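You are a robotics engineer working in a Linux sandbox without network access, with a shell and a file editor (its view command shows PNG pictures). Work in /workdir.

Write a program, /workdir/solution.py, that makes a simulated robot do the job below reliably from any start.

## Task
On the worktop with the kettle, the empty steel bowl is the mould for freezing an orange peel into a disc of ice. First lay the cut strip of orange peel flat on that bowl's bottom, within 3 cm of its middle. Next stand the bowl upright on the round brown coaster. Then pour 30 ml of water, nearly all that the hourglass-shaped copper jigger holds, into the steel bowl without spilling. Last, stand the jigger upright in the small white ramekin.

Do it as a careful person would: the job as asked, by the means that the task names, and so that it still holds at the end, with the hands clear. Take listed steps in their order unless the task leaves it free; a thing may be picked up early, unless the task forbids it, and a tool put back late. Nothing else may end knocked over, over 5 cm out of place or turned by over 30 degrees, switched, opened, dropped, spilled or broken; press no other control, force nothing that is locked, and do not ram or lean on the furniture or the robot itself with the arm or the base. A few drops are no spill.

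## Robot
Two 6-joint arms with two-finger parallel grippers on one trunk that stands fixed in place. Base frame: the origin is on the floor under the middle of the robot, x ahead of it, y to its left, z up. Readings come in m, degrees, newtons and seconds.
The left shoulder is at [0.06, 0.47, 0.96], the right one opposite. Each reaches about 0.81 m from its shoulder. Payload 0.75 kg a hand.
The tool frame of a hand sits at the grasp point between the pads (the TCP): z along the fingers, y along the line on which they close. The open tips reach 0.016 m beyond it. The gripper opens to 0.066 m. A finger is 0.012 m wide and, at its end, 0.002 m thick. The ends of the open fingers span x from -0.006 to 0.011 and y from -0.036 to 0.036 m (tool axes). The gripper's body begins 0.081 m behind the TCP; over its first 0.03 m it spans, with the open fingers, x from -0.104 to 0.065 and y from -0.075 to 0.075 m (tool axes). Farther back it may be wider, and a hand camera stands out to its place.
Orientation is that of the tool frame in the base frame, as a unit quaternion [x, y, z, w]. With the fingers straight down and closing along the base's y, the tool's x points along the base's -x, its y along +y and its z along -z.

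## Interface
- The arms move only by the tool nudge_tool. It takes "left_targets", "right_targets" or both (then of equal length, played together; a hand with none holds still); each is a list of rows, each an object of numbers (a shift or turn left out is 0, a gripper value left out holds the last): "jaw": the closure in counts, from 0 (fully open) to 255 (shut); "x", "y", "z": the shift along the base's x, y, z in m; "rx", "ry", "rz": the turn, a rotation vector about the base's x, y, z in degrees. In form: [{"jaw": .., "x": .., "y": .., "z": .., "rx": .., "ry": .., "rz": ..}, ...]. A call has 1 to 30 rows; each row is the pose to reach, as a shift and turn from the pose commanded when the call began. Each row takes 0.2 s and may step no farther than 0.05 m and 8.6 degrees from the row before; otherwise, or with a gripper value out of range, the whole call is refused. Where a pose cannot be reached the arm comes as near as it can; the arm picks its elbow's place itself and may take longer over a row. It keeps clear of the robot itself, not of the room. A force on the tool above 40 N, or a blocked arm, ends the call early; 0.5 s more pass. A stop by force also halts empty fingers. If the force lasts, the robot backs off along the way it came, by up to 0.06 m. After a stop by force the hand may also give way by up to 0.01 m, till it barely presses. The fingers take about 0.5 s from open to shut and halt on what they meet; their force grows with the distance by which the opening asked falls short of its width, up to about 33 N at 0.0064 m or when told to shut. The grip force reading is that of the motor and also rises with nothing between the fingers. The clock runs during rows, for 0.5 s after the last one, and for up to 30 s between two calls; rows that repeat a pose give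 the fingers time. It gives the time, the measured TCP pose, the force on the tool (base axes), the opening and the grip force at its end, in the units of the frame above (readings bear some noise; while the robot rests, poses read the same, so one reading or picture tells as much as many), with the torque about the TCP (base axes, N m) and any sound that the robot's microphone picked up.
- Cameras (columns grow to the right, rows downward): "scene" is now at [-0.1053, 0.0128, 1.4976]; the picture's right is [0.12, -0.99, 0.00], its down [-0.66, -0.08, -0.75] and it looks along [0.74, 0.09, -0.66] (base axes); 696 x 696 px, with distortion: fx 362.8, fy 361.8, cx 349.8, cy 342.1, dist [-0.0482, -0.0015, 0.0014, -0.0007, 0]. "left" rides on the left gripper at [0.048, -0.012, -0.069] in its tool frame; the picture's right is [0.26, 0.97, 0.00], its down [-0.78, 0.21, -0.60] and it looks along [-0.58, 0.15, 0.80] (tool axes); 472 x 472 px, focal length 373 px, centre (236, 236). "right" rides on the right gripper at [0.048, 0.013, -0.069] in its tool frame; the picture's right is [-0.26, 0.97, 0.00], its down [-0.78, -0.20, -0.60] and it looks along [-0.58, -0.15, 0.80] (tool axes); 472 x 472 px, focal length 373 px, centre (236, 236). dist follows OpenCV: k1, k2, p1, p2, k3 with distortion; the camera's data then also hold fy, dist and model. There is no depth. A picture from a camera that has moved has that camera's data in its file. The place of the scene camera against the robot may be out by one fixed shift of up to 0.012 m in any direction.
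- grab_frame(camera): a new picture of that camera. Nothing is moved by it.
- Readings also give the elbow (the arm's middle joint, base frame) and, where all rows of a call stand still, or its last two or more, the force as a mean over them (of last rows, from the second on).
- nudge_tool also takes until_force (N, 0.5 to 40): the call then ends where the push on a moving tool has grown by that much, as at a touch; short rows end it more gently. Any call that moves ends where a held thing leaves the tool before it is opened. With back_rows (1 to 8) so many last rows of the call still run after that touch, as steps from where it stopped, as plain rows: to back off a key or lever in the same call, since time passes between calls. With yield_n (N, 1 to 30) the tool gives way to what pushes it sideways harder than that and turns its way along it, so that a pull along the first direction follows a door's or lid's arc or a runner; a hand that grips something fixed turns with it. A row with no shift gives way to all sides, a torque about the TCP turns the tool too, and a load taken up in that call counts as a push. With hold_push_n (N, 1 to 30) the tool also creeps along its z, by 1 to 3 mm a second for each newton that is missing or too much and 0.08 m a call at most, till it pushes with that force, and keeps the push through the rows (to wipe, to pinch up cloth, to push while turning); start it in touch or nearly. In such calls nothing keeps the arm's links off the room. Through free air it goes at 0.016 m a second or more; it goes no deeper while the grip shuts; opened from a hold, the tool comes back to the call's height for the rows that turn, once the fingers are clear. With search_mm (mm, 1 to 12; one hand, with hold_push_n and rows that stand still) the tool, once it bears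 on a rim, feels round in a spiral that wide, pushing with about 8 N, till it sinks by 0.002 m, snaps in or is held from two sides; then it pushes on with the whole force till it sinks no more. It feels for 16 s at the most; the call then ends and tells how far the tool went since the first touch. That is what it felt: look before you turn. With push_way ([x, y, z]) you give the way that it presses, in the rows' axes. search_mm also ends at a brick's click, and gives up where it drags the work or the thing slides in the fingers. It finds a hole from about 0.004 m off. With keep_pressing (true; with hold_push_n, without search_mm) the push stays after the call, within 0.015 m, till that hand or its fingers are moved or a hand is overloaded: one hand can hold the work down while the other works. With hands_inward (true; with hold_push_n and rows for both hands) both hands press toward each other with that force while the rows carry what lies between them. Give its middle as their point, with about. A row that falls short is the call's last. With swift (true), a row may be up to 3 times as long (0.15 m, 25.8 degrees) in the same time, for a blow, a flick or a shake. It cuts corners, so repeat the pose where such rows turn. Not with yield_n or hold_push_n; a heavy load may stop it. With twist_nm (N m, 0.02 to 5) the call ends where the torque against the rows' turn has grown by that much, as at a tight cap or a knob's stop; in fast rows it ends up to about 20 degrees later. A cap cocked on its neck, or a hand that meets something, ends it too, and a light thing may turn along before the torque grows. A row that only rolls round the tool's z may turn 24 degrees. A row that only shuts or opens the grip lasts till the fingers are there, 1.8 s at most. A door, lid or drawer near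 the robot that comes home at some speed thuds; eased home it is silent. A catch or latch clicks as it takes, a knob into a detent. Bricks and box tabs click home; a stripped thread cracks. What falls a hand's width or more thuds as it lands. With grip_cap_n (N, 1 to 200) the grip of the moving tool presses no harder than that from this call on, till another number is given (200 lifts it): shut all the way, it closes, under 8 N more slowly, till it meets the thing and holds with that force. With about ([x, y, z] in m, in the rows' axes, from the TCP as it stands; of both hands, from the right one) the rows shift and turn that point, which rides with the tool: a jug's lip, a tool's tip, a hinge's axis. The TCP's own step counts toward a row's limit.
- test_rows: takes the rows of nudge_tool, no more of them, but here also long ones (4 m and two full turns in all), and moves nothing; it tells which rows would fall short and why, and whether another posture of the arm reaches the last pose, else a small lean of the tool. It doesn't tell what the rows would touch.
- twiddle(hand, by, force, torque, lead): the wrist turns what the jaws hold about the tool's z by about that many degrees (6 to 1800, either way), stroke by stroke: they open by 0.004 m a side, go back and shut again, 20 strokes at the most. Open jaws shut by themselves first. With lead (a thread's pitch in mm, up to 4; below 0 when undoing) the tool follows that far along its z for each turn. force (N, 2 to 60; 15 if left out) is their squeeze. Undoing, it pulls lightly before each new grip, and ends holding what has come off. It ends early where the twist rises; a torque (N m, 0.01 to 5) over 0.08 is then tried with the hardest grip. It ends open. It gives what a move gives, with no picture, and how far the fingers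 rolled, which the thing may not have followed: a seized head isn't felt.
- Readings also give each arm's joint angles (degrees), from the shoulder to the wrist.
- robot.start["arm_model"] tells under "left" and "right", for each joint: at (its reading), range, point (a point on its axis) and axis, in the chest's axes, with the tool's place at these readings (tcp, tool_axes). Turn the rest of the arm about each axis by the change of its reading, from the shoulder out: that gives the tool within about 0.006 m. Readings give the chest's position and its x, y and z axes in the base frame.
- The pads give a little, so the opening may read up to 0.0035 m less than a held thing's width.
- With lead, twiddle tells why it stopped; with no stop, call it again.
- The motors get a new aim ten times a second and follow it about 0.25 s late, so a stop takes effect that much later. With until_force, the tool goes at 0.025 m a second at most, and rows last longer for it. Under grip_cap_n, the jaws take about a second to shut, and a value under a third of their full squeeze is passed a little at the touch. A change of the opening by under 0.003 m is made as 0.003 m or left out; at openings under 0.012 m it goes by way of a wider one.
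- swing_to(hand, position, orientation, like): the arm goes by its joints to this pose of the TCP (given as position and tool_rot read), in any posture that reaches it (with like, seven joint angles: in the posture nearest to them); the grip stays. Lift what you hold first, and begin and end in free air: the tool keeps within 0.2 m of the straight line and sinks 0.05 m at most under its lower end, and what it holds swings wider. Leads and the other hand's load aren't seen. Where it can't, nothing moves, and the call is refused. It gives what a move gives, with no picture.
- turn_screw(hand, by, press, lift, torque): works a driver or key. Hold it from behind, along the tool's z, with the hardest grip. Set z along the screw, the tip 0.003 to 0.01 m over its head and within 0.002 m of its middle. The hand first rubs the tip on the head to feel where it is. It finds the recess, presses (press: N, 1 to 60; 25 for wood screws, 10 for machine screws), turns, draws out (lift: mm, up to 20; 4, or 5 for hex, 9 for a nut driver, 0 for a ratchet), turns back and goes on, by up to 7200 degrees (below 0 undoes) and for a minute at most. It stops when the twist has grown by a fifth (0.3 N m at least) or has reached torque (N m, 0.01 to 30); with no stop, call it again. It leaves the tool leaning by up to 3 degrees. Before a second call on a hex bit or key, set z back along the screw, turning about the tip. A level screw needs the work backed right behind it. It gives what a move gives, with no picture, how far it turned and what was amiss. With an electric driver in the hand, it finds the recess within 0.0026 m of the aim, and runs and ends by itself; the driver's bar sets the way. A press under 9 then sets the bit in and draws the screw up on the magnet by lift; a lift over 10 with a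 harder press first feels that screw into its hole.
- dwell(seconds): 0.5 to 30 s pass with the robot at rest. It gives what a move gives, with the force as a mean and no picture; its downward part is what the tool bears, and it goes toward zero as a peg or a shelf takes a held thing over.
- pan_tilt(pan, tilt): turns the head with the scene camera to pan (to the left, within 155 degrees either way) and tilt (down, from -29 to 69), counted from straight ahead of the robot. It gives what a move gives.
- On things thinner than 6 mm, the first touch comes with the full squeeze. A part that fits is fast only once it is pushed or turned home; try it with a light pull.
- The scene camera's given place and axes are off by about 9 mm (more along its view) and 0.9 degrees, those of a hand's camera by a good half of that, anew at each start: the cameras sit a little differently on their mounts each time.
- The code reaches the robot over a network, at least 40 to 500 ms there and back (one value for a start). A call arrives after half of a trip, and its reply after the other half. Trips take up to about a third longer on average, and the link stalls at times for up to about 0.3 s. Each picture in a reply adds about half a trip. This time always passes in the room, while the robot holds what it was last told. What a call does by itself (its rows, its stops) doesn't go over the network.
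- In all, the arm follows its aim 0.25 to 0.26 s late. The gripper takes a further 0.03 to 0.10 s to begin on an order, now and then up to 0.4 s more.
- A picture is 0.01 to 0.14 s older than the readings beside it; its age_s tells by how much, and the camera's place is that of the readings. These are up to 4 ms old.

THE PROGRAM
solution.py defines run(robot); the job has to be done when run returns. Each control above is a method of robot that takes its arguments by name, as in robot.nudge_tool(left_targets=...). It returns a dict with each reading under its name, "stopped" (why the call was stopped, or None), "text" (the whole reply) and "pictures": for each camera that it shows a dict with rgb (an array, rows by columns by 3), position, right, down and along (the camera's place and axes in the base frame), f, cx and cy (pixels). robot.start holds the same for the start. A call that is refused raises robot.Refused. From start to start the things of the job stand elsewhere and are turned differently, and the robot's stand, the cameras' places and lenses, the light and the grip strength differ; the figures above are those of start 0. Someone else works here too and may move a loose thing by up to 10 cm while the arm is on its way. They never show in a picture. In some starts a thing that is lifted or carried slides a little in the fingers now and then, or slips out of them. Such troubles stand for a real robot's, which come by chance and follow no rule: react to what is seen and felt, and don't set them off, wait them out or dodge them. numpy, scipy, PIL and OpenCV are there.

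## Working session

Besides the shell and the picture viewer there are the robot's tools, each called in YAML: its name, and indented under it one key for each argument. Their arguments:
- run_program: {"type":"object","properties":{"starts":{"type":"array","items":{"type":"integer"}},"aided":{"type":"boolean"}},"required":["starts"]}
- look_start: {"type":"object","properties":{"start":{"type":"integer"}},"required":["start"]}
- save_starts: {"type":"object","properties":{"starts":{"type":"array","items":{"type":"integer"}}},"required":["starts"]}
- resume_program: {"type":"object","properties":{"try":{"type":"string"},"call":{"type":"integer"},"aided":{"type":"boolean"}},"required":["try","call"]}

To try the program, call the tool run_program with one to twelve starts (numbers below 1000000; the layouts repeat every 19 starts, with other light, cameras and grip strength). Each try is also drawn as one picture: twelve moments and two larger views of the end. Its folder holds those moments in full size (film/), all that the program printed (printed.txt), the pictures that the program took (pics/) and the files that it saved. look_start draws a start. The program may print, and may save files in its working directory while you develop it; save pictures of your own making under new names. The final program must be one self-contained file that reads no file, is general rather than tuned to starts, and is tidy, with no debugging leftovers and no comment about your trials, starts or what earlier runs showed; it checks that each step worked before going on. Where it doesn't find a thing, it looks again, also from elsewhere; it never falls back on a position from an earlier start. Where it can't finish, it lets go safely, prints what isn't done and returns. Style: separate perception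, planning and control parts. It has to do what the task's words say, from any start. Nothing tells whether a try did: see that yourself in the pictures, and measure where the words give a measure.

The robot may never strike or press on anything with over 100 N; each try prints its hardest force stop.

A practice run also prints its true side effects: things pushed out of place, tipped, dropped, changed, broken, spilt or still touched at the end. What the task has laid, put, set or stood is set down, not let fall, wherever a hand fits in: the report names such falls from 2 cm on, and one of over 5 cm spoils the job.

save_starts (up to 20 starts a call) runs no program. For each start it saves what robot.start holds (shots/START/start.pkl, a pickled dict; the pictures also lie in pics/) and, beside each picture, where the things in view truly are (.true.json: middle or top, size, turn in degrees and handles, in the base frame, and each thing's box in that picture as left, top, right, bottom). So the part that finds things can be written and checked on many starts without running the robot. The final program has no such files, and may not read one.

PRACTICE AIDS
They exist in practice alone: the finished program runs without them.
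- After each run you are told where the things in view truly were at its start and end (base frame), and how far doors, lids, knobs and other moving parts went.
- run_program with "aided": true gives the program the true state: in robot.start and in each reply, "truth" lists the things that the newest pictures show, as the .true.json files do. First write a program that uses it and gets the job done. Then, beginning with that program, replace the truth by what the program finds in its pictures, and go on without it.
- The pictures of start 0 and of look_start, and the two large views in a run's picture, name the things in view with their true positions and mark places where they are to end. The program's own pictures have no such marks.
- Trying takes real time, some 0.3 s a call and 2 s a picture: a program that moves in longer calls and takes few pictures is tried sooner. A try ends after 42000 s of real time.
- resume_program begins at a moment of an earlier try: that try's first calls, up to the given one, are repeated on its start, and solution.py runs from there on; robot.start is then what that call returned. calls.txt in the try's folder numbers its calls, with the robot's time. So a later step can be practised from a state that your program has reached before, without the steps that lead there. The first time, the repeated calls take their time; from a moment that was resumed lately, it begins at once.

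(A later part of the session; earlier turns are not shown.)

```bash
cd /workdir; cat src/f_job.py
```

```text
# ======================================================================================================
# The job
# ======================================================================================================

POUR = 30.0             # ml
CLINGING = 3.0          # ml that stay in a tilted jigger beyond what its shape holds
USUAL_FILL = 35.0       # ml that are taken to be in the jigger if the water's line does not show
PEEL_BENDS = 0.8, 0.72  # the peel is held by its own spring, bent to this share of its width: at first, at last
LIGHT_GRIP = 7          # N
POUR_PACE = 0.014       # m a row: the jigger empties in about four seconds
ATTEMPTS = 8


def need(plan, what):
    if plan is None:
        raise Trouble("there is no reachable and clear pose to " + what)
    return plan.poses


class Job:
    def __init__(self, robot):
        self.link, self.world = Link(robot), World()
        self.eyes = Eyes(self.link, self.world)
        self.arms = {side: Arm(self.link, self.world, side) for side in SHOULDERS}
        self.taken_at, self.peel_picks = {}, 0
        self.jigger_arm, self.water, self.poured = None, None, False

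    # ---- looking ----

    def sees(self, camera, name):
        return name in self.eyes.look(camera, name)[1]

    def turn_head(self, pan, tilt):
        if np.abs(np.subtract(self.link.readings["head pan, tilt"], (pan, tilt))).max() > 1:
            self.link.call("pan_tilt", pan=pan, tilt=tilt)
            self.world.head_moved()

    def free_arms(self):
        return [arm for arm in self.arms.values() if not arm.load]

    def rest(self, *arms):
        for arm in arms:
            if arm.load:
                arm.travel(need(arm.planner.aside(arm.load, arm.joints), "hold the %s aside" % arm.load.name)[0])
            else:
                arm.travel(arm.planner.rest())

    def look_from(self, arm, point, distance, pitch, *wanted):
        """Points a hand's camera at a place and looks; returns the View and the names of the things seen."""
        arm.set_jaws(OPEN)
        plan = arm.planner.view_of(point, distance, pitch, self.eyes.mounts[arm.side], arm.joints)
        if plan:
            arm.travel(plan.poses[0])
        return self.eyes.look(arm.side, *wanted)

    def find(self, name):
        """Looks for a thing from ever more places until it is seen."""
        if self.sees("scene", name):
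            return
        self.rest(*self.arms.values())
        if self.sees("scene", name):
            return
        spots = [at_height((0.48, y), TOP) for y in (0.1, -0.15, 0.33, -0.33)]
        spots[:0] = [self.world.foot(thing) for thing in (name, "bowl")[:1 + (name == "peel")]
                     if thing in self.world.known]
        for spot in spots:
            arm = min(self.free_arms(), key=lambda free: gap(SHOULDERS[free.side], spot))
            found = name in self.look_from(arm, spot, 0.3, 85, name)[1]
            self.rest(arm)
            if found:
                return
            self.world.known.discard(name)
            if self.sees("scene", name):
                return
        for pan in (25, -25):
            self.turn_head(pan, 42)
            found = self.sees("scene", name)
            self.turn_head(0, 45)
            if found:
                return
        raise Trouble("the %s is not to be seen" % name)

    def survey(self):
        """Clears the view, finds all things, and lets each hand's camera learn how its arm really stands."""
        self.turn_head(0, 45)
        self.eyes.look("scene", "jigger")
        for arm in self.arms.values():
            self.eyes.look(arm.side)
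            self.rest(arm)
        self.world.known.clear()
        self.eyes.view("scene").spot_fixtures()
        self.eyes.look("scene", *THINGS)
        for name in THINGS:
            if name not in self.world.known:
                self.find(name)

    def get_bearings(self, arm, *names):
        """A look from afar with the wall's tiles in view, which tells the errors of the joints."""
        middle = np.mean([self.world.foot(name) for name in names], axis=0)
        self.look_from(arm, middle + UP * 0.06, 0.36, 62, *names)

    def close_in(self, arm, name, plan, what):
        """Goes to the first pose of a plan and looks again, until the thing is where the plan has it."""
        for _ in range(5):
            if name not in self.world.known:
                self.find(name)
            arm.travel(need(plan(), what)[0])
            if not any([self.sees("scene", name), self.sees(arm.side, name)]):
                before = self.world.foot(name)
                self.find(name)
                if gap(before, self.world.foot(name)) > 0.01:
                    continue
                arm.travel(need(plan(), what)[0])
            poses = need(plan(), what)
            distance, angle = arm.pose.apart(poses[0])
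            if distance < 0.02 and angle < 12:
                return poses
        raise Trouble("the %s does not stay in its place" % name)

    def shift_of(self, name, *cameras):
        """Looks at a thing once more, just before a hand gets to it; returns by how much its place has changed."""
        before = self.world.foot(name)
        for camera in cameras:
            self.eyes.look(camera, name)
        shift = self.world.foot(name) - before
        if np.linalg.norm(shift) > 0.012:
            raise Trouble("the %s has been moved" % name)
        return shift

    # ---- taking and letting go ----

    def holds(self, arm, name):
        if name == "peel":
            return self.eyes.peel_between_fingers(arm.side)
        least, most = HELD_WIDTHS[name]
        return least < arm.width < most

    def take(self, arm, name, rise):
        """Lifts what the closed fingers hold, and checks that it comes along."""
        if not self.holds(arm, name):
            raise Trouble("the fingers missed the " + name)
        hold = hold_for(arm.pose, self.world.foot(name))
        if name != "bowl":
            hold = hold.shifted([0, -(hold.p + hold.R[:, 2] * JIGGER_GRIP * (name == "jigger"))[1], 0])
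        self.world.loads[arm.side], self.taken_at[arm.side] = Load(name, hold), arm.pose
        self.world.known.discard(name)
        self.world.arm_moved(arm.side, 15)
        lifted = arm.pose.shifted(UP * rise)
        try:
            arm.glide(lifted, 0.004)
        except Halted:      # the robot takes a peel that bends for a lost one
            self.check_hold(arm)
            arm.glide(lifted, 0.004)
        self.check_hold(arm)

    def check_hold(self, arm):
        if not self.holds(arm, arm.load.name):
            raise Trouble("the %s has slipped from the fingers" % arm.load.name)

    def forget_load(self, arm):
        self.world.put(arm.load.name, (arm.pose @ arm.load.pose).p, 0.02)
        self.world.loads[arm.side] = None

    def let_go(self, arm, back):
        """Opens the fingers, and draws them back along their length."""
        name = arm.load.name
        self.forget_load(arm)
        arm.set_jaws({"peel": PEEL_OPENING, "bowl": 0.025, "jigger": 0.046}[name], gradually=True)
        if name == "jigger":
            arm.glide(arm.pose.shifted(UP * 0.012), 0.003)
        arm.glide(arm.planner.drawn_back(arm.pose, back), 0.008, 0.6 * CALM)

    def recover(self):
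        """Brings each hand clear of the things after a step went wrong."""
        for arm in self.arms.values():
            if arm.load and not self.holds(arm, arm.load.name):
                self.forget_load(arm)
            pose = arm.pose
            if arm.load:
                arm.glide(pose.shifted(UP * np.clip(TOP + 0.06 - (pose @ arm.load.pose).p[2], 0, 0.04)), 0.006)
            elif pose.p[2] < TOP + 0.09:
                arm.set_jaws(max(arm.width + 0.012, 0.046), gradually=True)
                arm.glide(pose.shifted(UP * 0.01), 0.004)
                arm.glide(arm.planner.drawn_back(arm.pose, 0.065), 0.008)

    def put_back(self, arm):
        """Sets what the hand holds down where it was taken from."""
        spot = self.taken_at[arm.side]
        arm.travel(spot.shifted(UP * 0.03))
        arm.lower(spot, 0.008)
        self.let_go(arm, 0.07)

    def empty_hands(self, but):
        for arm in self.arms.values():
            if arm.load and arm.load.name != but:
                self.put_back(arm)

    # ---- the peel ----

    def peel_lies_right(self, within=0.02):
        return {"peel", "bowl"} <= self.world.known and gap(self.world.foot("peel"), self.world.foot("bowl")) < within

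    def pick_peel(self, arm):
        arm.set_jaws(PEEL_OPENING)
        over, grasp = self.close_in(arm, "peel", lambda: arm.planner.peel_pick(arm.joints), "take the peel")
        arm.glide(over.towards(grasp, 0.3), 0.004)
        grasp = grasp.shifted(self.shift_of("peel", arm.side))
        arm.glide(grasp.shifted(UP * 0.012), 0.0025)
        if arm.lower(grasp, 0.01):
            self.note_touch(arm, grasp.p[2])
        self.peel_picks += 1
        arm.set_jaws(np.interp(self.peel_picks, (2, 4), PEEL_BENDS) * self.world.peel_width, LIGHT_GRIP)
        self.take(arm, "peel", 0.025)

    def note_touch(self, arm, z):
        """Tells the World that the TCP is at height z, unless that is far from what it holds."""
        read, keys = joints_for(arm.side, self.link.pose(arm.side)), [arm.side + " joints", arm.side + " slop"]

        def misses(state):
            return (tool_pose(arm.side, read + self.world.joint_errors(arm.side, state)).p[2:] - z) / 0.002

        if self.world.surprise(keys, misses) < 3:
            self.world.correct(keys, misses)

    def set_peel_down(self, arm):
        over, lay = self.close_in(arm, "bowl", lambda: arm.planner.peel_lay(arm.load, arm.joints), "lay the peel")
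        self.check_hold(arm)
        arm.glide(over, 0.004)
        arm.glide(lay.shifted(UP * 0.014), 0.003)
        lay = lay.shifted(self.shift_of("bowl", "scene"))
        if arm.lower(lay.shifted(UP * 0.004), 0.0):
            arm.glide(arm.pose.shifted(UP * 0.002), 0.003)
        self.let_go(arm, 0.075)

    def slide_peel(self, arm):
        """Draws a peel that lies off the middle of the bowl there, under the fingertips."""
        arm.set_jaws(OPEN)
        _, touch, middle = self.close_in(arm, "peel", lambda: arm.planner.peel_slide(arm.joints), "slide the peel")
        arm.set_jaws(SLIDE_OPENING)
        arm.glide(touch.shifted(UP * 0.014), 0.003)
        arm.lower(touch, 0.008)
        arm.follow(arm.planner.straight(arm.joints, Pose(at_height(middle.p, touch.p[2] - 0.003), middle.R)), SLOW, 3)
        for name in ("bowl", "peel"):
            self.world.put(name, self.world.foot("bowl"), 0.015)
        arm.glide(middle.shifted(UP * 0.07), 0.008)

    def lay_peel(self):
        arm = self.arms["left"]
        if not arm.load:
            if self.taken_at:
                self.find("peel")
            if self.peel_lies_right():
                return
        if not arm.load and self.peel_lies_right(SHAPES["bowl"].radius):
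            self.slide_peel(arm)
        else:
            if not arm.load:
                self.get_bearings(arm, "peel", "bowl", "coaster")
                self.pick_peel(arm)
            self.set_peel_down(arm)
        if not (self.sees(arm.side, "peel")
                or "peel" in self.look_from(arm, self.world.foot("bowl"), 0.22, 88, "peel", "bowl")[1]):
            self.find("peel")
        if not self.peel_lies_right():
            raise Trouble("the peel does not lie in the middle of the bowl")

    # ---- the bowl ----

    def bowl_stands_right(self, within=0.014):
        return ({"bowl", "coaster"} <= self.world.known
                and gap(self.world.foot("bowl"), self.world.foot("coaster")) < within)

    def pick_bowl(self, arm):
        arm.set_jaws(BOWL_OPENING)
        over, grasp = self.close_in(arm, "bowl", lambda: arm.planner.bowl_pick(arm.joints), "take the bowl")
        arm.glide(over.towards(grasp, 0.35), 0.003)
        grasp = grasp.shifted(self.shift_of("bowl", arm.side))
        arm.glide(grasp)
        arm.set_jaws(0, LIGHT_GRIP)
        arm.set_jaws(0)
        self.world.known.discard("peel")
        self.take(arm, "bowl", 0.03)

    def stand_bowl(self):
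        arm = self.arms["left"]
        self.empty_hands(but="bowl")
        if not arm.load:
            self.find("bowl")
            if self.bowl_stands_right():
                return
            self.pick_bowl(arm)
        for _ in range(4):
            self.eyes.look("scene", "coaster")
            over, stand, _ = need(arm.planner.bowl_stand(arm.load, arm.joints), "stand the bowl on the coaster")
            if arm.pose.apart(over)[0] < 0.012:
                break
            arm.travel(over)
            self.check_hold(arm)
        arm.glide(stand.shifted(UP * 0.016), 0.002)
        arm.lower(stand, 0.002)
        self.let_go(arm, 0.055)
        self.eyes.look(arm.side, "bowl")
        self.look_from(arm, self.world.foot("bowl"), 0.26, 88, "bowl", "peel")
        self.rest(arm)
        if "bowl" not in self.eyes.look("scene", "bowl", "coaster")[1]:
            self.find("bowl")
        if not self.bowl_stands_right():
            raise Trouble("the bowl does not stand on the middle of the coaster")

    # ---- the jigger ----

    def choose_jigger_arm(self, tilt):
        plans = {side: arm.planner.jigger_pick(arm.joints, tilt) for side, arm in self.arms.items()}
        costs = {side: plan.cost + 8 * (side == "left") for side, plan in plans.items() if plan}
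        if not costs:
            raise Trouble("neither arm can work the jigger")
        arm = self.arms[min(costs, key=costs.get)]
        self.rest(*(other for other in self.arms.values() if other is not arm))
        return arm

    def measure_water(self, arm):
        """Millilitres in the jigger, from the water's line on its wall."""
        amounts = []
        for pitch, distance in ((88, 0.15), (80, 0.13), (96, 0.14), (72, 0.15)):
            mouth = self.world.foot("jigger") + UP * (JIGGER.height - 0.02)
            view, seen = self.look_from(arm, mouth, distance, pitch, "jigger")
            height = water_height(view.picture, view.sightings["jigger"].pose) if "jigger" in seen else None
            amounts += [water_in_jigger(height)] if height else []
            if len(amounts) > 1 and np.diff(sorted(amounts)).min() < 1.5:
                break
        return float(np.median(amounts)) if amounts else None

    def pick_jigger(self, tilt):
        self.find("jigger")
        arm = self.jigger_arm = self.choose_jigger_arm(tilt)
        self.get_bearings(arm, "jigger", "ramekin")
        if tilt and not self.water:
            self.water = self.measure_water(arm) or USUAL_FILL
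        arm.set_jaws(JIGGER_OPENING)
        before, near, grasp = self.close_in(arm, "jigger", lambda: arm.planner.jigger_pick(arm.joints, tilt),
                                            "take the jigger")
        arm.glide(before, 0.004)
        arm.glide(near, 0.003)
        grasp = grasp.shifted(self.shift_of("jigger", arm.side))
        arm.glide(grasp)
        arm.glide(grasp.shifted(self.shift_of("jigger", arm.side)))
        arm.set_jaws(0, LIGHT_GRIP)
        arm.set_jaws(0)
        self.take(arm, "jigger", 0.02)
        self.eyes.look(arm.side)

    def tilt_through(self, arm, stations, pace, stride):
        """Carries the jigger through these poses of its own, however it sits in the fingers by now."""
        tools = [station @ facing(arm.load.pose).inverse() for station in stations]
        arm.follow(np.array([arm.joints] + [joints_for(arm.side, tool) for tool in tools]), pace, stride)
        self.check_hold(arm)
        return tools[-1]

    def pour_water(self):
        if self.poured:
            return
        if not (self.jigger_arm and self.jigger_arm.load):
            if "peel" in self.world.known and not self.peel_lies_right(0.026):
                self.lay_peel()
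            self.stand_bowl()
            self.pick_jigger(tilt_to_keep(0.1 * POUR))
        arm, tilt = self.jigger_arm, tilt_to_keep(max(self.water - POUR - CLINGING, 0.1))
        poses = self.close_in(arm, "bowl", lambda: arm.planner.pour(arm.load, arm.joints, tilt), "pour")
        if not self.bowl_stands_right(0.022):
            self.put_back(arm)
            raise Trouble("the bowl no longer stands on the coaster")
        course = [pose @ facing(arm.load.pose) for pose in poses]
        dry = 1 + int(np.clip(tilt_to_keep(self.water) - 8, 0, 32) / tilt * (len(course) - 1))
        arm.settle(self.tilt_through(arm, course[:dry], CALM, 6), 0.004)
        try:
            shift = self.shift_of("bowl", arm.side, "scene")
        except Trouble:
            self.tilt_through(arm, course[:1], CALM, 6)
            raise
        course = [station.shifted(shift) for station in course]
        self.tilt_through(arm, course[dry:], POUR_PACE, 24)
        for _ in range(3):
            if arm.load_tilt > tilt - 2:
                break
            self.tilt_through(arm, course[-1:], SLOW, 24)
        self.link.call("dwell", seconds=1.2)
        self.poured = arm.load_tilt > tilt - 4
        self.tilt_through(arm, [station.shifted(UP * 0.04) for station in course[-3:3:-1]]
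                          + [course[0].shifted(UP * 0.025)], BRISK, 6)
        if not self.poured:
            raise Trouble("the jigger was not tilted far enough")

    def jigger_stands_right(self):
        return ({"jigger", "ramekin"} <= self.world.known
                and gap(self.world.foot("jigger"), self.world.foot("ramekin")) < 0.022)

    def stand_jigger(self):
        if not (self.jigger_arm and self.jigger_arm.load):
            self.find("jigger")
            if self.jigger_stands_right():
                return
            self.pick_jigger(None)
        arm = self.jigger_arm
        over, stand, _ = self.close_in(arm, "ramekin", lambda: arm.planner.jigger_stand(arm.load, arm.joints),
                                       "stand the jigger in the ramekin")
        self.check_hold(arm)
        arm.settle(over, 0.008)
        arm.glide(stand.shifted(UP * 0.017), 0.003, CALM)
        if not arm.lower(stand, 0.012) or arm.pose.p[2] > stand.p[2] + 0.012:
            raise Trouble("the jigger has not met the ramekin's floor")
        self.let_go(arm, 0.075)
        seen = self.sees(arm.side, "jigger")
        arm.travel(arm.pose.shifted(UP * 0.09))
        if not (self.sees("scene", "jigger") or seen):
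            self.find("jigger")
        if not self.jigger_stands_right():
            raise Trouble("the jigger does not stand in the ramekin")

    # ---- the whole ----

    def attempt(self, *steps):
        """Does these steps, with a few tries; returns None, or else why the last try failed."""
        reason = None
        for _ in range(ATTEMPTS):
            try:
                if reason:
                    self.recover()
                for step in steps:
                    step()
                return None
            except Trouble as trouble:
                reason = str(trouble)
                print("Trouble:", reason)
        return reason

    def run(self):
        steps = [("find the things", self.survey),
                 ("lay the peel in the bowl", self.lay_peel),
                 ("stand the bowl on the coaster", self.stand_bowl),
                 ("pour the water", self.pour_water),
                 ("stand the jigger in the ramekin", self.stand_jigger)]
        for number, (_, step) in enumerate(steps):
            reason = self.attempt(step)
            if reason:
                self.attempt(self.recover, lambda: self.empty_hands(but=None), lambda: self.rest(*self.free_arms()))
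                print("Not done: %s (%s)." % (", ".join(task for task, _ in steps[number:]), reason))
                return
        print("Done.")


def run(robot):
    Job(robot).run()
```

```bash
cd /workdir; cat src/e_arm.py
```

```text
# ======================================================================================================
# Control
# ======================================================================================================

BRISK, CALM, SLOW = 0.026, 0.018, 0.007                     # paces, in m a row
DEAD_BAND = np.array([0.12, 0.7, 0.35, 0.2, 0.3, 0.05])     # by so much a joint's aim must lead it against friction
FINEST = np.array([0.07, 0.07, 0.08, 0.25, 0.2, 0.4])       # no joint is turned back for less than this
HELD_WIDTHS = {"bowl": (0.0009, 0.015), "jigger": (0.015, 0.042)}


class Link:
    """Calls the robot and keeps its newest readings."""

    def __init__(self, robot):
        self.robot, self.readings = robot, robot.start

    def call(self, control, **arguments):
        try:
            reply = getattr(self.robot, control)(**arguments)
        except self.robot.Refused as refusal:
            raise Trouble("%s was refused: %s" % (control, refusal))
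        if "left_position" in reply:
            self.readings = reply
        return reply

    def picture(self, camera):
        return self.call("grab_frame", camera=camera)["pictures"][camera]

    def pose(self, side):
        return Pose(np.array(self.readings[side + "_position"]),
                    Rotation.from_quat(self.readings[side + "_tool_rot"]).as_matrix())

    def width(self, side):
        return self.readings[side + "_width"]


class Arm:
    """Moves one arm so that its true joint angles, as the World knows them, follow a path."""

    def __init__(self, link, world, side):
        self.link, self.world, self.side = link, world, side
        self.planner = Planner(world, side)
        self._start_afresh()

    def _start_afresh(self):
        self.aim = joints_for(self.side, self.link.pose(self.side))
        self.lead = np.zeros(6)

    @property
    def joints(self):
        return joints_for(self.side, self.link.pose(self.side)) + self.world.joint_errors(self.side)

    @property
    def pose(self):
        return tool_pose(self.side, self.joints)

    @property
    def width(self):
        return self.link.width(self.side)

    @property
    def load(self):
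        return self.world.loads[self.side]

    @property
    def load_tilt(self):
        return angle_between((self.pose @ self.load.pose).R[:, 2], UP)

    def _nudge(self, rows, **options):
        before = self.joints
        reply = self.link.call("nudge_tool", **{self.side + "_targets": rows}, **options)
        self.world.arm_moved(self.side, np.abs(self.joints - before).max())
        if reply["stopped"] or any("out of reach" in key for key in reply):
            self._start_afresh()
        if reply["stopped"]:
            raise Halted("the %s arm was stopped: %s" % (self.side, reply["stopped"]))

    def _aim_along(self, aims):
        """Sends joint aims as rows of tool poses."""
        steps = [self.aim]
        for aim in aims:
            distance, angle = tool_pose(self.side, steps[-1]).apart(tool_pose(self.side, aim))
            steps.extend(np.linspace(steps[-1], aim, int(max(distance / 0.044, angle / 7.5)) + 2)[1:])
        for first in range(1, len(steps), 30):
            origin, rows = tool_pose(self.side, self.aim), []
            for self.aim in steps[first:first + 30]:
                pose = tool_pose(self.side, self.aim)
                values = [*(pose.p - origin.p), *rotvec(pose.R @ origin.R.T)]
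                rows.append(dict(zip(("x", "y", "z", "rx", "ry", "rz"), map(float, values))))
            self._nudge(rows)

    def _pass_through(self, stations):
        """One row for each of these joint angles, with each joint led against its friction."""
        turning_point, aims = self.joints, []
        offset = self.aim - self.lead - turning_point
        for q in stations:
            moving = np.abs(q - turning_point) > FINEST
            self.lead = np.where(moving, np.sign(q - turning_point) * DEAD_BAND, self.lead)
            turning_point = np.where(moving, q, turning_point)
            aims.append(q + offset + self.lead)
        self._aim_along(aims)

    def follow(self, path, pace, stride=24):
        """Goes along a path of joint angles, and makes up for the lag after every `stride` rows."""
        poses = [tool_pose(self.side, q) for q in path]
        lengths = [max(distance, angle / 170, np.abs(change).max() / 260) + 1e-9 for (distance, angle), change in
                   zip((a.apart(b) for a, b in zip(poses, poses[1:])), np.diff(path, axis=0))]
        along = np.concatenate([[0], np.cumsum(lengths)])
        time = np.linspace(0, 1, int(along[-1] / pace) + 2)[1:]
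        eased = (time - 0.07 * np.sin(2 * np.pi * time)) * along[-1]
        stations = np.column_stack([np.interp(eased, along, column) for column in np.transpose(path)])
        for chunk in np.array_split(stations, -(-len(stations) // stride)):
            self._pass_through(chunk)

    def settle(self, goal, tolerance):
        for _ in range(7):
            distance, angle = self.pose.apart(goal)
            if distance < tolerance and angle < 0.4 + 400 * tolerance:
                return
            self.follow(self.planner.swept(self.joints, goal), SLOW)
        if self.pose.apart(goal)[0] > 0.008 + tolerance:
            raise Trouble("the %s arm does not get to its place" % self.side)

    def glide(self, goal, tolerance=0.0018, pace=SLOW):
        """A short straight move close to things."""
        path = self.planner.straight(self.joints, goal)
        if joint_room(path[-1]) < -8 or np.abs(np.diff(path, axis=0)).max() > 25:
            raise Trouble("the %s arm cannot reach that far" % self.side)
        self.follow(path, pace, stride=4)
        self.settle(goal, tolerance)

    def travel(self, goal, skip=()):
        """A move of any length round the things that are in the way."""
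        for leg in self.planner.route(self.joints, goal, self.width, self.load, skip):
            if np.abs(leg[-1] - self.joints).max() > 0.5:
                self.follow(np.vstack([self.joints, leg[1:]]), CALM if self.load else BRISK, 10)
                self.settle(tool_pose(self.side, leg[-1]), 0.006)

    def lower(self, goal, beyond):
        """Feels down to `goal`, and up to `beyond` further; tells whether it met something, and then rests on it."""
        step, held_back, free_offset = 0.003, 0.0, self.aim - self.lead - self.joints
        for _ in range(60):
            z = self.pose.p[2]
            if z < goal.p[2] - beyond + 0.001:
                return False
            self._pass_through([joints_for(self.side, Pose(at_height(goal.p, z - step), goal.R))])
            missing = step - (z - self.pose.p[2])
            held_back = max(0.0, held_back + missing - 0.0007)
            if held_back == 0:
                free_offset = self.aim - self.lead - self.joints
            if held_back > np.interp(z - goal.p[2], (0.005, 0.015), (0.0035, 0.02)):     # joints stick at times
                break
        self.lead = np.zeros(6)
        self._aim_along([self.joints + free_offset])
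        return True

    def set_jaws(self, width, force=200, gradually=False):
        steps = max(1, int(abs(width - self.width) / 0.0032)) if gradually else 1
        jaws = np.clip(255 * (1 - np.linspace(self.width, width, steps + 1)[1:] / OPEN), 0, 255)
        self._nudge([{"jaw": float(jaw)} for jaw in (*jaws, jaws[-1], jaws[-1])], grip_cap_n=force)
```

```bash
cd /workdir; cat src/d_plan.py
```

```text
# ======================================================================================================
# Planning
# ======================================================================================================

JIGGER = SHAPES["jigger"]
MARGIN = 0.025          # clearance that is sought between a hand and other things
PEEL_OPENING, SLIDE_OPENING, BOWL_OPENING, JIGGER_OPENING = 0.066, 0.012, 0.04, 0.052
JIGGER_GRIP = 0.056     # height at which the jigger is gripped, just over its waist
JIGGER_WAIST = 0.024
THROW = 0.015           # the stream lands about so far ahead of the jigger's lip
POUR_STATIONS = 13
BOWL_BERTH = ((0.04, 0.06, 0.068, 0.094, 0.1), (0.02, 0.04, 0.067, 0.067, 0.008))     # least height by radius

Plan = namedtuple("Plan", "cost poses")


def water_in_jigger(height, tilt=0.0):
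    """Millilitres in the jigger when the water meets its lowest wall `height` over the foot."""
    step = 0.0002
    heights = np.arange(JIGGER_BOTTOM + step / 2, JIGGER.height, step)
    radii = JIGGER.radius_at(heights) - JIGGER_WALL
    shore = (heights - height) / np.tan(np.radians(max(tilt, 1e-3))) + JIGGER.radius_at(height) - JIGGER_WALL
    shore = np.clip(shore / radii, -1, 1)
    return 1e6 * step * float((radii ** 2 * (np.arccos(shore) - shore * np.sqrt(1 - shore ** 2))).sum())


def tilt_to_keep(millilitres):
    """Tilt at which the jigger pours out all but so much."""
    tilts = np.arange(85.0, 20.0, -0.5)
    return float(np.interp(millilitres, [water_in_jigger(JIGGER.height, tilt) + 1e-6 * (90 - tilt)
                                         for tilt in tilts], tilts))


def load_points(load):
    if load is None:
        return np.zeros((0, 3))
    if load.name == "peel":
        return load.pose.to_outer(Shape.circle(-0.008, 0.032, 12))
    return load.pose.to_outer(SHAPES[load.name].surface(16))


def hold_for(tool, foot):
    """Pose in the tool frame of a thing that stands upright at `foot`."""
    return tool.inverse() @ standing(foot)


def facing(hold):
    """The same hold of a round thing, with its x axis turned the way that the fingers point."""
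    return Pose(hold.p, hold.R @ about_z(heading(hold.R[2])))


def pouring_course(hold, tilt, way):
    """Tool poses in the bowl's frame that tilt the jigger towards the heading `way`, and the lip's mean height.

    The stream lands in the middle, and the lip stays as low as the jigger and the hand allow.
    """
    body = np.vstack(GRIPPER_PARTS + [finger_points(JIGGER_WAIST)] + [hold.to_outer(
        Shape.circle(h, JIGGER.radius_at(h), 12)) for h in np.linspace(0, JIGGER.height, 13)])
    lip, tools, heights = -THROW * level(way), [], []
    angles = np.linspace(0, tilt, POUR_STATIONS)
    for angle in angles:
        R = turn(angle * level(way + 90))
        tools.append(Pose(lip - R @ (JIGGER.radius * level(way) + JIGGER.height * UP), R) @ hold.inverse())
        points = tools[-1].to_outer(body)
        heights.append((np.interp(np.hypot(points[:, 0], points[:, 1]), *BOWL_BERTH) - points[:, 2]).max())
    for k in range(1, len(angles)):
        heights[k] = max(heights[k:] + [heights[k - 1] - 0.003 * angles[1]])
    course = [tool.shifted(UP * height) for tool, height in zip(tools, heights)]
    return course, np.mean(heights[len(angles) // 2:])


class Planner:
    """Chooses poses and paths for one arm, clear of what the World holds."""

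    def __init__(self, world, side):
        self.world, self.side = world, side

    def bearing(self, point):
        return heading(point - SHOULDERS[self.side])

    def _obstacles(self, skip):
        things = [(self.world.foot(name), SHAPES[name].radius, SHAPES[name].height)
                  for name in self.world.known if name not in skip and name in ("bowl", "jigger", "ramekin")]
        rows = [(*foot[:2], radius, foot[2] + height) for foot, radius, height in
                things + list(self.world.fixtures.values())]
        return np.array(rows).reshape(-1, 4)

    def _gauge(self, width, load, skip, floor):
        """A function that gives the clearance of the arm at some joint angles."""
        hand = np.vstack(GRIPPER_PARTS + [finger_points(width), load_points(load)])
        x, y, radius, top = self._obstacles(skip).T

        def clearance(q):
            elbow, wrist, tool = arm_chain(self.side, q)
            points = np.vstack([tool.to_outer(hand), link_points(elbow, wrist)])
            beside = np.hypot(points[:, :1] - x, points[:, 1:2] - y) - radius
            above = points[:, 2:] - top
            apart = np.where((beside > 0) & (above > 0), np.hypot(beside, above), np.maximum(beside, above))
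            return min(apart.min(initial=1), points[:, 2].min() - floor)

        return clearance

    def _best(self, options, now, width, load=None, skip=(), extra=None):
        """The cheapest of the options (cost, poses) that is in reach and clear, or None."""
        clearance, best = self._gauge(width, load, skip, TOP - MARGIN), None
        for cost, poses in sorted(options, key=lambda option: option[0]):
            if best and cost >= best.cost:
                break
            joints = np.array([joints_for(self.side, pose) for pose in poses])
            room = joint_room(joints)
            if room < 0 or np.abs(np.diff(joints, axis=0)).max(initial=0) > 60:
                continue
            cost += 0.3 * max(0, 10 - room) + 0.012 * np.abs(joints[0] - now).sum()
            if best and cost >= best.cost:
                continue
            clear = min(clearance(q) for q in joints)
            cost += 300 * max(0, MARGIN - clear) + (extra(poses) if extra else 0)
            if clear > 0.002 and cost < (best.cost if best else 1e3):
                best = Plan(cost, poses)
        return best

    # ---- paths ----

    def straight(self, start, goal):
        """Joint angles along the straight line from the joint angles `start` to the pose `goal`."""
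        first = tool_pose(self.side, start)
        distance, angle = first.apart(goal)
        parts = np.linspace(0, 1, int(max(distance / 0.012, angle / 4)) + 2)
        return np.array([start] + [joints_for(self.side, first.towards(goal, part)) for part in parts[1:]])

    def swept(self, start, goal):
        end = joints_for(self.side, goal)
        return np.linspace(start, end, int(np.abs(end - start).max() / 2.5) + 2)

    def _ways(self, start, goal, level_only):
        """Candidate paths as lists of legs, the lowest and shortest first."""
        first = tool_pose(self.side, start)
        low, aside = max(first.p[2], goal.p[2]), np.cross(UP, unit(goal.p - first.p))
        stations = [[]]
        for rise in (0, 0.03, 0.06, 0.1, 0.15):
            ends = [Pose(at_height(pose.p, low + rise), pose.R) for pose in (first, goal)]
            stations += [ends, ends[:1], ends[1:]]
            stations += [[ends[0], ends[0].towards(ends[1], 0.5).shifted(aside * by), ends[1]]
                         for by in (0.05, -0.05, 0.11, -0.11)]
        for vias, kind in itertools.product(stations, (self.straight,) if level_only else (self.straight, self.swept)):
            legs, q = [], start
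            for pose in vias + [goal]:
                legs.append(kind(q, pose))
                q = legs[-1][-1]
            yield legs

    def route(self, start, goal, width, load, skip=()):
        """Legs of joint angles that lead to `goal` clear of all things; a load stays level."""
        clearance = self._gauge(width, load, skip, TOP)
        ends = [start, joints_for(self.side, goal)]
        tight = [(tool_pose(self.side, q).p, clearance(q)) for q in ends]
        least_room = min(0, joint_room(np.array(ends))) - 2
        best, best_spare = None, -0.012
        for legs in self._ways(start, goal, load is not None):
            path = np.vstack(legs)
            if joint_room(path) < least_room or np.abs(np.diff(path, axis=0)).max() > 20:
                continue
            spare = 1
            for q in path:
                here = tool_pose(self.side, q).p
                need = min([MARGIN] + [clear + 0.3 * np.linalg.norm(here - end) for end, clear in tight])
                spare = min(spare, clearance(q) - need)
                if spare <= best_spare:
                    break
            if spare > best_spare:
                best, best_spare = legs, spare
            if spare > -0.003:
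                break
        if best is None:
            raise Trouble("there is no clear way for the %s arm" % self.side)
        return best

    # ---- poses ----

    def rest(self):
        return Pose(SHOULDERS[self.side] * [0, 1.06, 0] + [0.28, 0, TOP + 0.25], pointing(0, 88))

    def drawn_back(self, pose, by):
        """The pose that lies back along the fingers by that much, or as far as the arm reaches."""
        poses = [pose.shifted(-part * by * pose.R[:, 2]) for part in np.linspace(1, 0, 8)]
        return next((back for back in poses if joint_room(joints_for(self.side, back)) > -4), pose)

    def aside(self, load, now):
        """A pose that keeps a load upright and the arm out of the scene camera's view of the things."""
        options = []
        for x, out, z, yaw in itertools.product((0.34, 0.42), (0.95, 0.8), (0.06, 0.14), range(0, 360, 20)):
            foot = np.array([x, out * SHOULDERS[self.side][1], TOP + z])
            options.append((10 * (x + z - out), [Pose(foot, about_z(yaw)) @ load.pose.inverse()]))
        return self._best(options, now, JIGGER_OPENING, load)

    def view_of(self, point, distance, pitch, mount, now):
        """A pose from which the hand's camera sees `point`, with the fingers about `pitch` below level."""
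        target = mount.to_outer(unit([0, -0.15, 1]) * distance)
        options = []
        for more, swing, far in itertools.product((0, -10, -20, -30, 10), (0, 25, -25, 50, -50), (1, 1.25, 0.8)):
            R = pointing(self.bearing(point) + swing, pitch + more)
            pose = Pose(point - R @ (mount.p + (target - mount.p) * far), R)
            if pose.p[2] < TOP + 0.24:
                options.append((abs(more) / 5 + abs(swing) / 25 + 10 * abs(far - 1), [pose]))
        return self._best(options, now, OPEN)

    def peel_pick(self, now):
        """Poses over and at the peel, leaning no more than its way into the bowl needs."""
        foot, options = self.world.foot("peel"), []
        for lean, turned, flip in itertools.product((0, 10, -10, 20, -20, 30, -30), (0, 10, -10, 20, -20), (0, 180)):
            R = pointing(self.world.peel_axis + turned + flip, 90 + lean)
            grasp = Pose(foot - TIP * R[:, 2] + UP * 0.006 * abs(np.sin(np.radians(lean))), R)
            options.append((abs(lean) / 4 + abs(turned) / 3, [grasp.shifted(UP * 0.065), grasp]))
        onward = {}

        def laying(poses):
            key = round(poses[1].R[2, 0], 2)
            if key not in onward:
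                onward[key] = self.peel_lay(Load("peel", hold_for(poses[1], foot)), now)
            return onward[key].cost if onward[key] else 500

        return self._best(options, now, PEEL_OPENING, None, (), laying)

    def _rim_cost(self, poses):
        """Cost of the gripper's body coming near the bowl's rim at the second of these poses."""
        body = poses[1].to_outer(np.vstack(GRIPPER_PARTS)) - self.world.foot("bowl")
        near_rim = np.abs(np.hypot(body[:, 0], body[:, 1]) - SHAPES["bowl"].radius) < 0.022
        spare = body[near_rim, 2].min(initial=1) - SHAPES["bowl"].height
        return 1e3 if spare < 0.003 else 400 * max(0, 0.015 - spare)

    def peel_lay(self, load, now):
        """Poses over the bowl and with the peel on its bottom."""
        bottom = self.world.foot("bowl") + UP * FLOORS["bowl"]
        outward, options = level(self.bearing(bottom)), []
        for yaw, short, tip in itertools.product(range(0, 360, 15), (0, 0.008), (0, 10, 20)):
            peel = Pose(bottom - short * outward, turn(-tip * np.cross(UP, outward)) @ about_z(yaw))
            lay = peel.shifted(UP * 0.03 * np.sin(np.radians(tip))) @ load.pose.inverse()
            options.append((300 * short + tip, [lay.shifted(UP * 0.078), lay]))
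        return self._best(options, now, PEEL_OPENING, load, ("bowl",), self._rim_cost)

    def peel_slide(self, now):
        """Poses over a peel that lies in the bowl, with the fingertips on it, and with it in the bowl's middle."""
        foot, options = self.world.foot("peel"), []
        way = at_height(self.world.foot("bowl") - foot, 0)
        for lean, swing in itertools.product((0, 10, 20, 30), range(-90, 91, 30)):
            R = turn(-lean * level(self.bearing(foot) + 90)) @ pointing(self.bearing(foot) + swing, 90)
            touch = Pose(foot + UP * 0.003 - TIP * R[:, 2], R)
            options.append((lean / 4 + 2 * abs(R[:, 1] @ unit(way)),
                            [touch.shifted(UP * 0.07 + way / 2), touch, touch.shifted(way)]))
        return self._best(options, now, SLIDE_OPENING, None, ("bowl",), self._rim_cost)

    def bowl_pick(self, now):
        """Poses over and at the bowl's rim, at a place from which it can be stood on the coaster."""
        foot, options = self.world.foot("bowl"), []
        for swing, lean, flip in itertools.product(range(-100, 101, 20), (6, 14, 22, 30), (90, -90)):
            inward = level(self.bearing(foot) + swing)
            R = turn(-lean * np.cross(UP, inward)) @ pointing(heading(inward) + flip, 90)
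            grasp = Pose(foot - 0.0785 * inward + UP * 0.047, R)
            options.append((abs(swing) / 25 + (lean - 6) / 3, [grasp.shifted(-0.055 * R[:, 2]), grasp]))
        onward = {}

        def standing_cost(poses):
            key = round(poses[1].R[2, 1], 2)
            if key not in onward:
                load = Load("bowl", hold_for(poses[1], foot))
                onward[key] = self.bowl_stand(load, joints_for(self.side, poses[1]))
            return onward[key].cost if onward[key] else 1e3

        return self._best(options, now, BOWL_OPENING, None, ("bowl",), standing_cost)

    def bowl_stand(self, load, now):
        """Poses over the coaster, with the bowl on it, and clear of its rim again."""
        foot = self.world.foot("coaster") + UP * FLOORS["coaster"]
        for x, y, radius, _ in self._obstacles(("bowl",)):
            spare = gap(foot, (x, y)) - radius - SHAPES["bowl"].radius
            foot = foot + unit(foot - [x, y, foot[2]]) * np.clip(0.018 - spare, 0, 0.006)
        options = []
        for yaw in range(0, 360, 10):
            stand = Pose(foot, about_z(yaw)) @ load.pose.inverse()
            options.append((0, [stand.shifted(UP * 0.03), stand, stand.shifted(-0.05 * stand.R[:, 2])]))
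        return self._best(options, now, BOWL_OPENING, load, ("bowl",))

    def jigger_pick(self, now, tilt):
        """Poses before and at the jigger, for a hold that allows pouring (unless tilt is None) and standing it."""
        foot, options = self.world.foot("jigger"), []
        for swing, pitch in itertools.product(range(-72, 73, 8), (32, 38, 26)):
            R = pointing(self.bearing(foot) + swing, pitch)
            grasp = Pose(foot + UP * JIGGER_GRIP + 0.002 * level(self.bearing(foot) + swing), R)
            options.append((abs(swing) / 25 + abs(pitch - 33) / 3,
                            [grasp.shifted(-0.075 * R[:, 2]), grasp.shifted(-0.035 * R[:, 2]), grasp]))
        onward = {}

        def later_cost(poses):
            q = joints_for(self.side, poses[-1])
            key = (round(poses[-1].R[2, 2], 2), q[3] > 0)
            if key not in onward:
                load = Load("jigger", hold_for(poses[-1], foot))
                plans = [self.jigger_stand(load, q)] + ([self.pour(load, q, tilt)] if tilt else [])
                onward[key] = sum(plan.cost if plan else 1e3 for plan in plans)
            return onward[key]

        in_ramekin = self.world.floor_under("jigger") > TOP + FLOORS["coaster"]
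        return self._best(options, now, JIGGER_OPENING, None, ("jigger", "ramekin")[:1 + in_ramekin], later_cost)

    def pour(self, load, now, tilt):
        """Poses from upright over the bowl to `tilt`, at even steps, that pour into the hollow of the peel."""
        aim, hold, options = self.world.foot("bowl"), facing(load.pose), []
        if "peel" in self.world.known and gap(self.world.foot("peel"), aim) < 0.03:
            offset = at_height(self.world.foot("peel") - aim, 0)
            aim = aim + offset * 0.012 / max(0.012, np.linalg.norm(offset))
        for way in (30, 45, 60, 75, 90, -30, -45, -60, -75, -90):
            course, fall = pouring_course(hold, tilt, way)
            for swing in range(-96, 97, 8):
                frame = Pose(aim, about_z(self.bearing(aim) + swing))
                options.append((abs(swing) / 40 + 400 * (fall - 0.08), [frame @ tool for tool in course]))
        return self._best(options, now, JIGGER_WAIST, load, ("bowl", "jigger"), self._stretch_cost)

    def _stretch_cost(self, poses):
        """Cost of a nearly straight elbow, at which the joints' friction reads as a force that stops the arm."""
        return 0.5 * max(0, 50 - min(joints_for(self.side, pose)[2] for pose in poses))

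    def jigger_stand(self, load, now):
        """Poses over the ramekin, with the jigger in it, and drawn back from it."""
        foot = self.world.foot("ramekin") + UP * FLOORS["ramekin"]
        grip, options = facing(load.pose).inverse(), []
        for swing in range(-72, 73, 8):
            stand = Pose(foot, about_z(self.bearing(foot) + swing)) @ grip
            options.append((abs(swing) / 25,
                            [stand.shifted(UP * 0.065), stand, stand.shifted(UP * 0.012 - 0.075 * stand.R[:, 2])]))
        return self._best(options, now, JIGGER_OPENING, None, ("jigger", "ramekin"))
```

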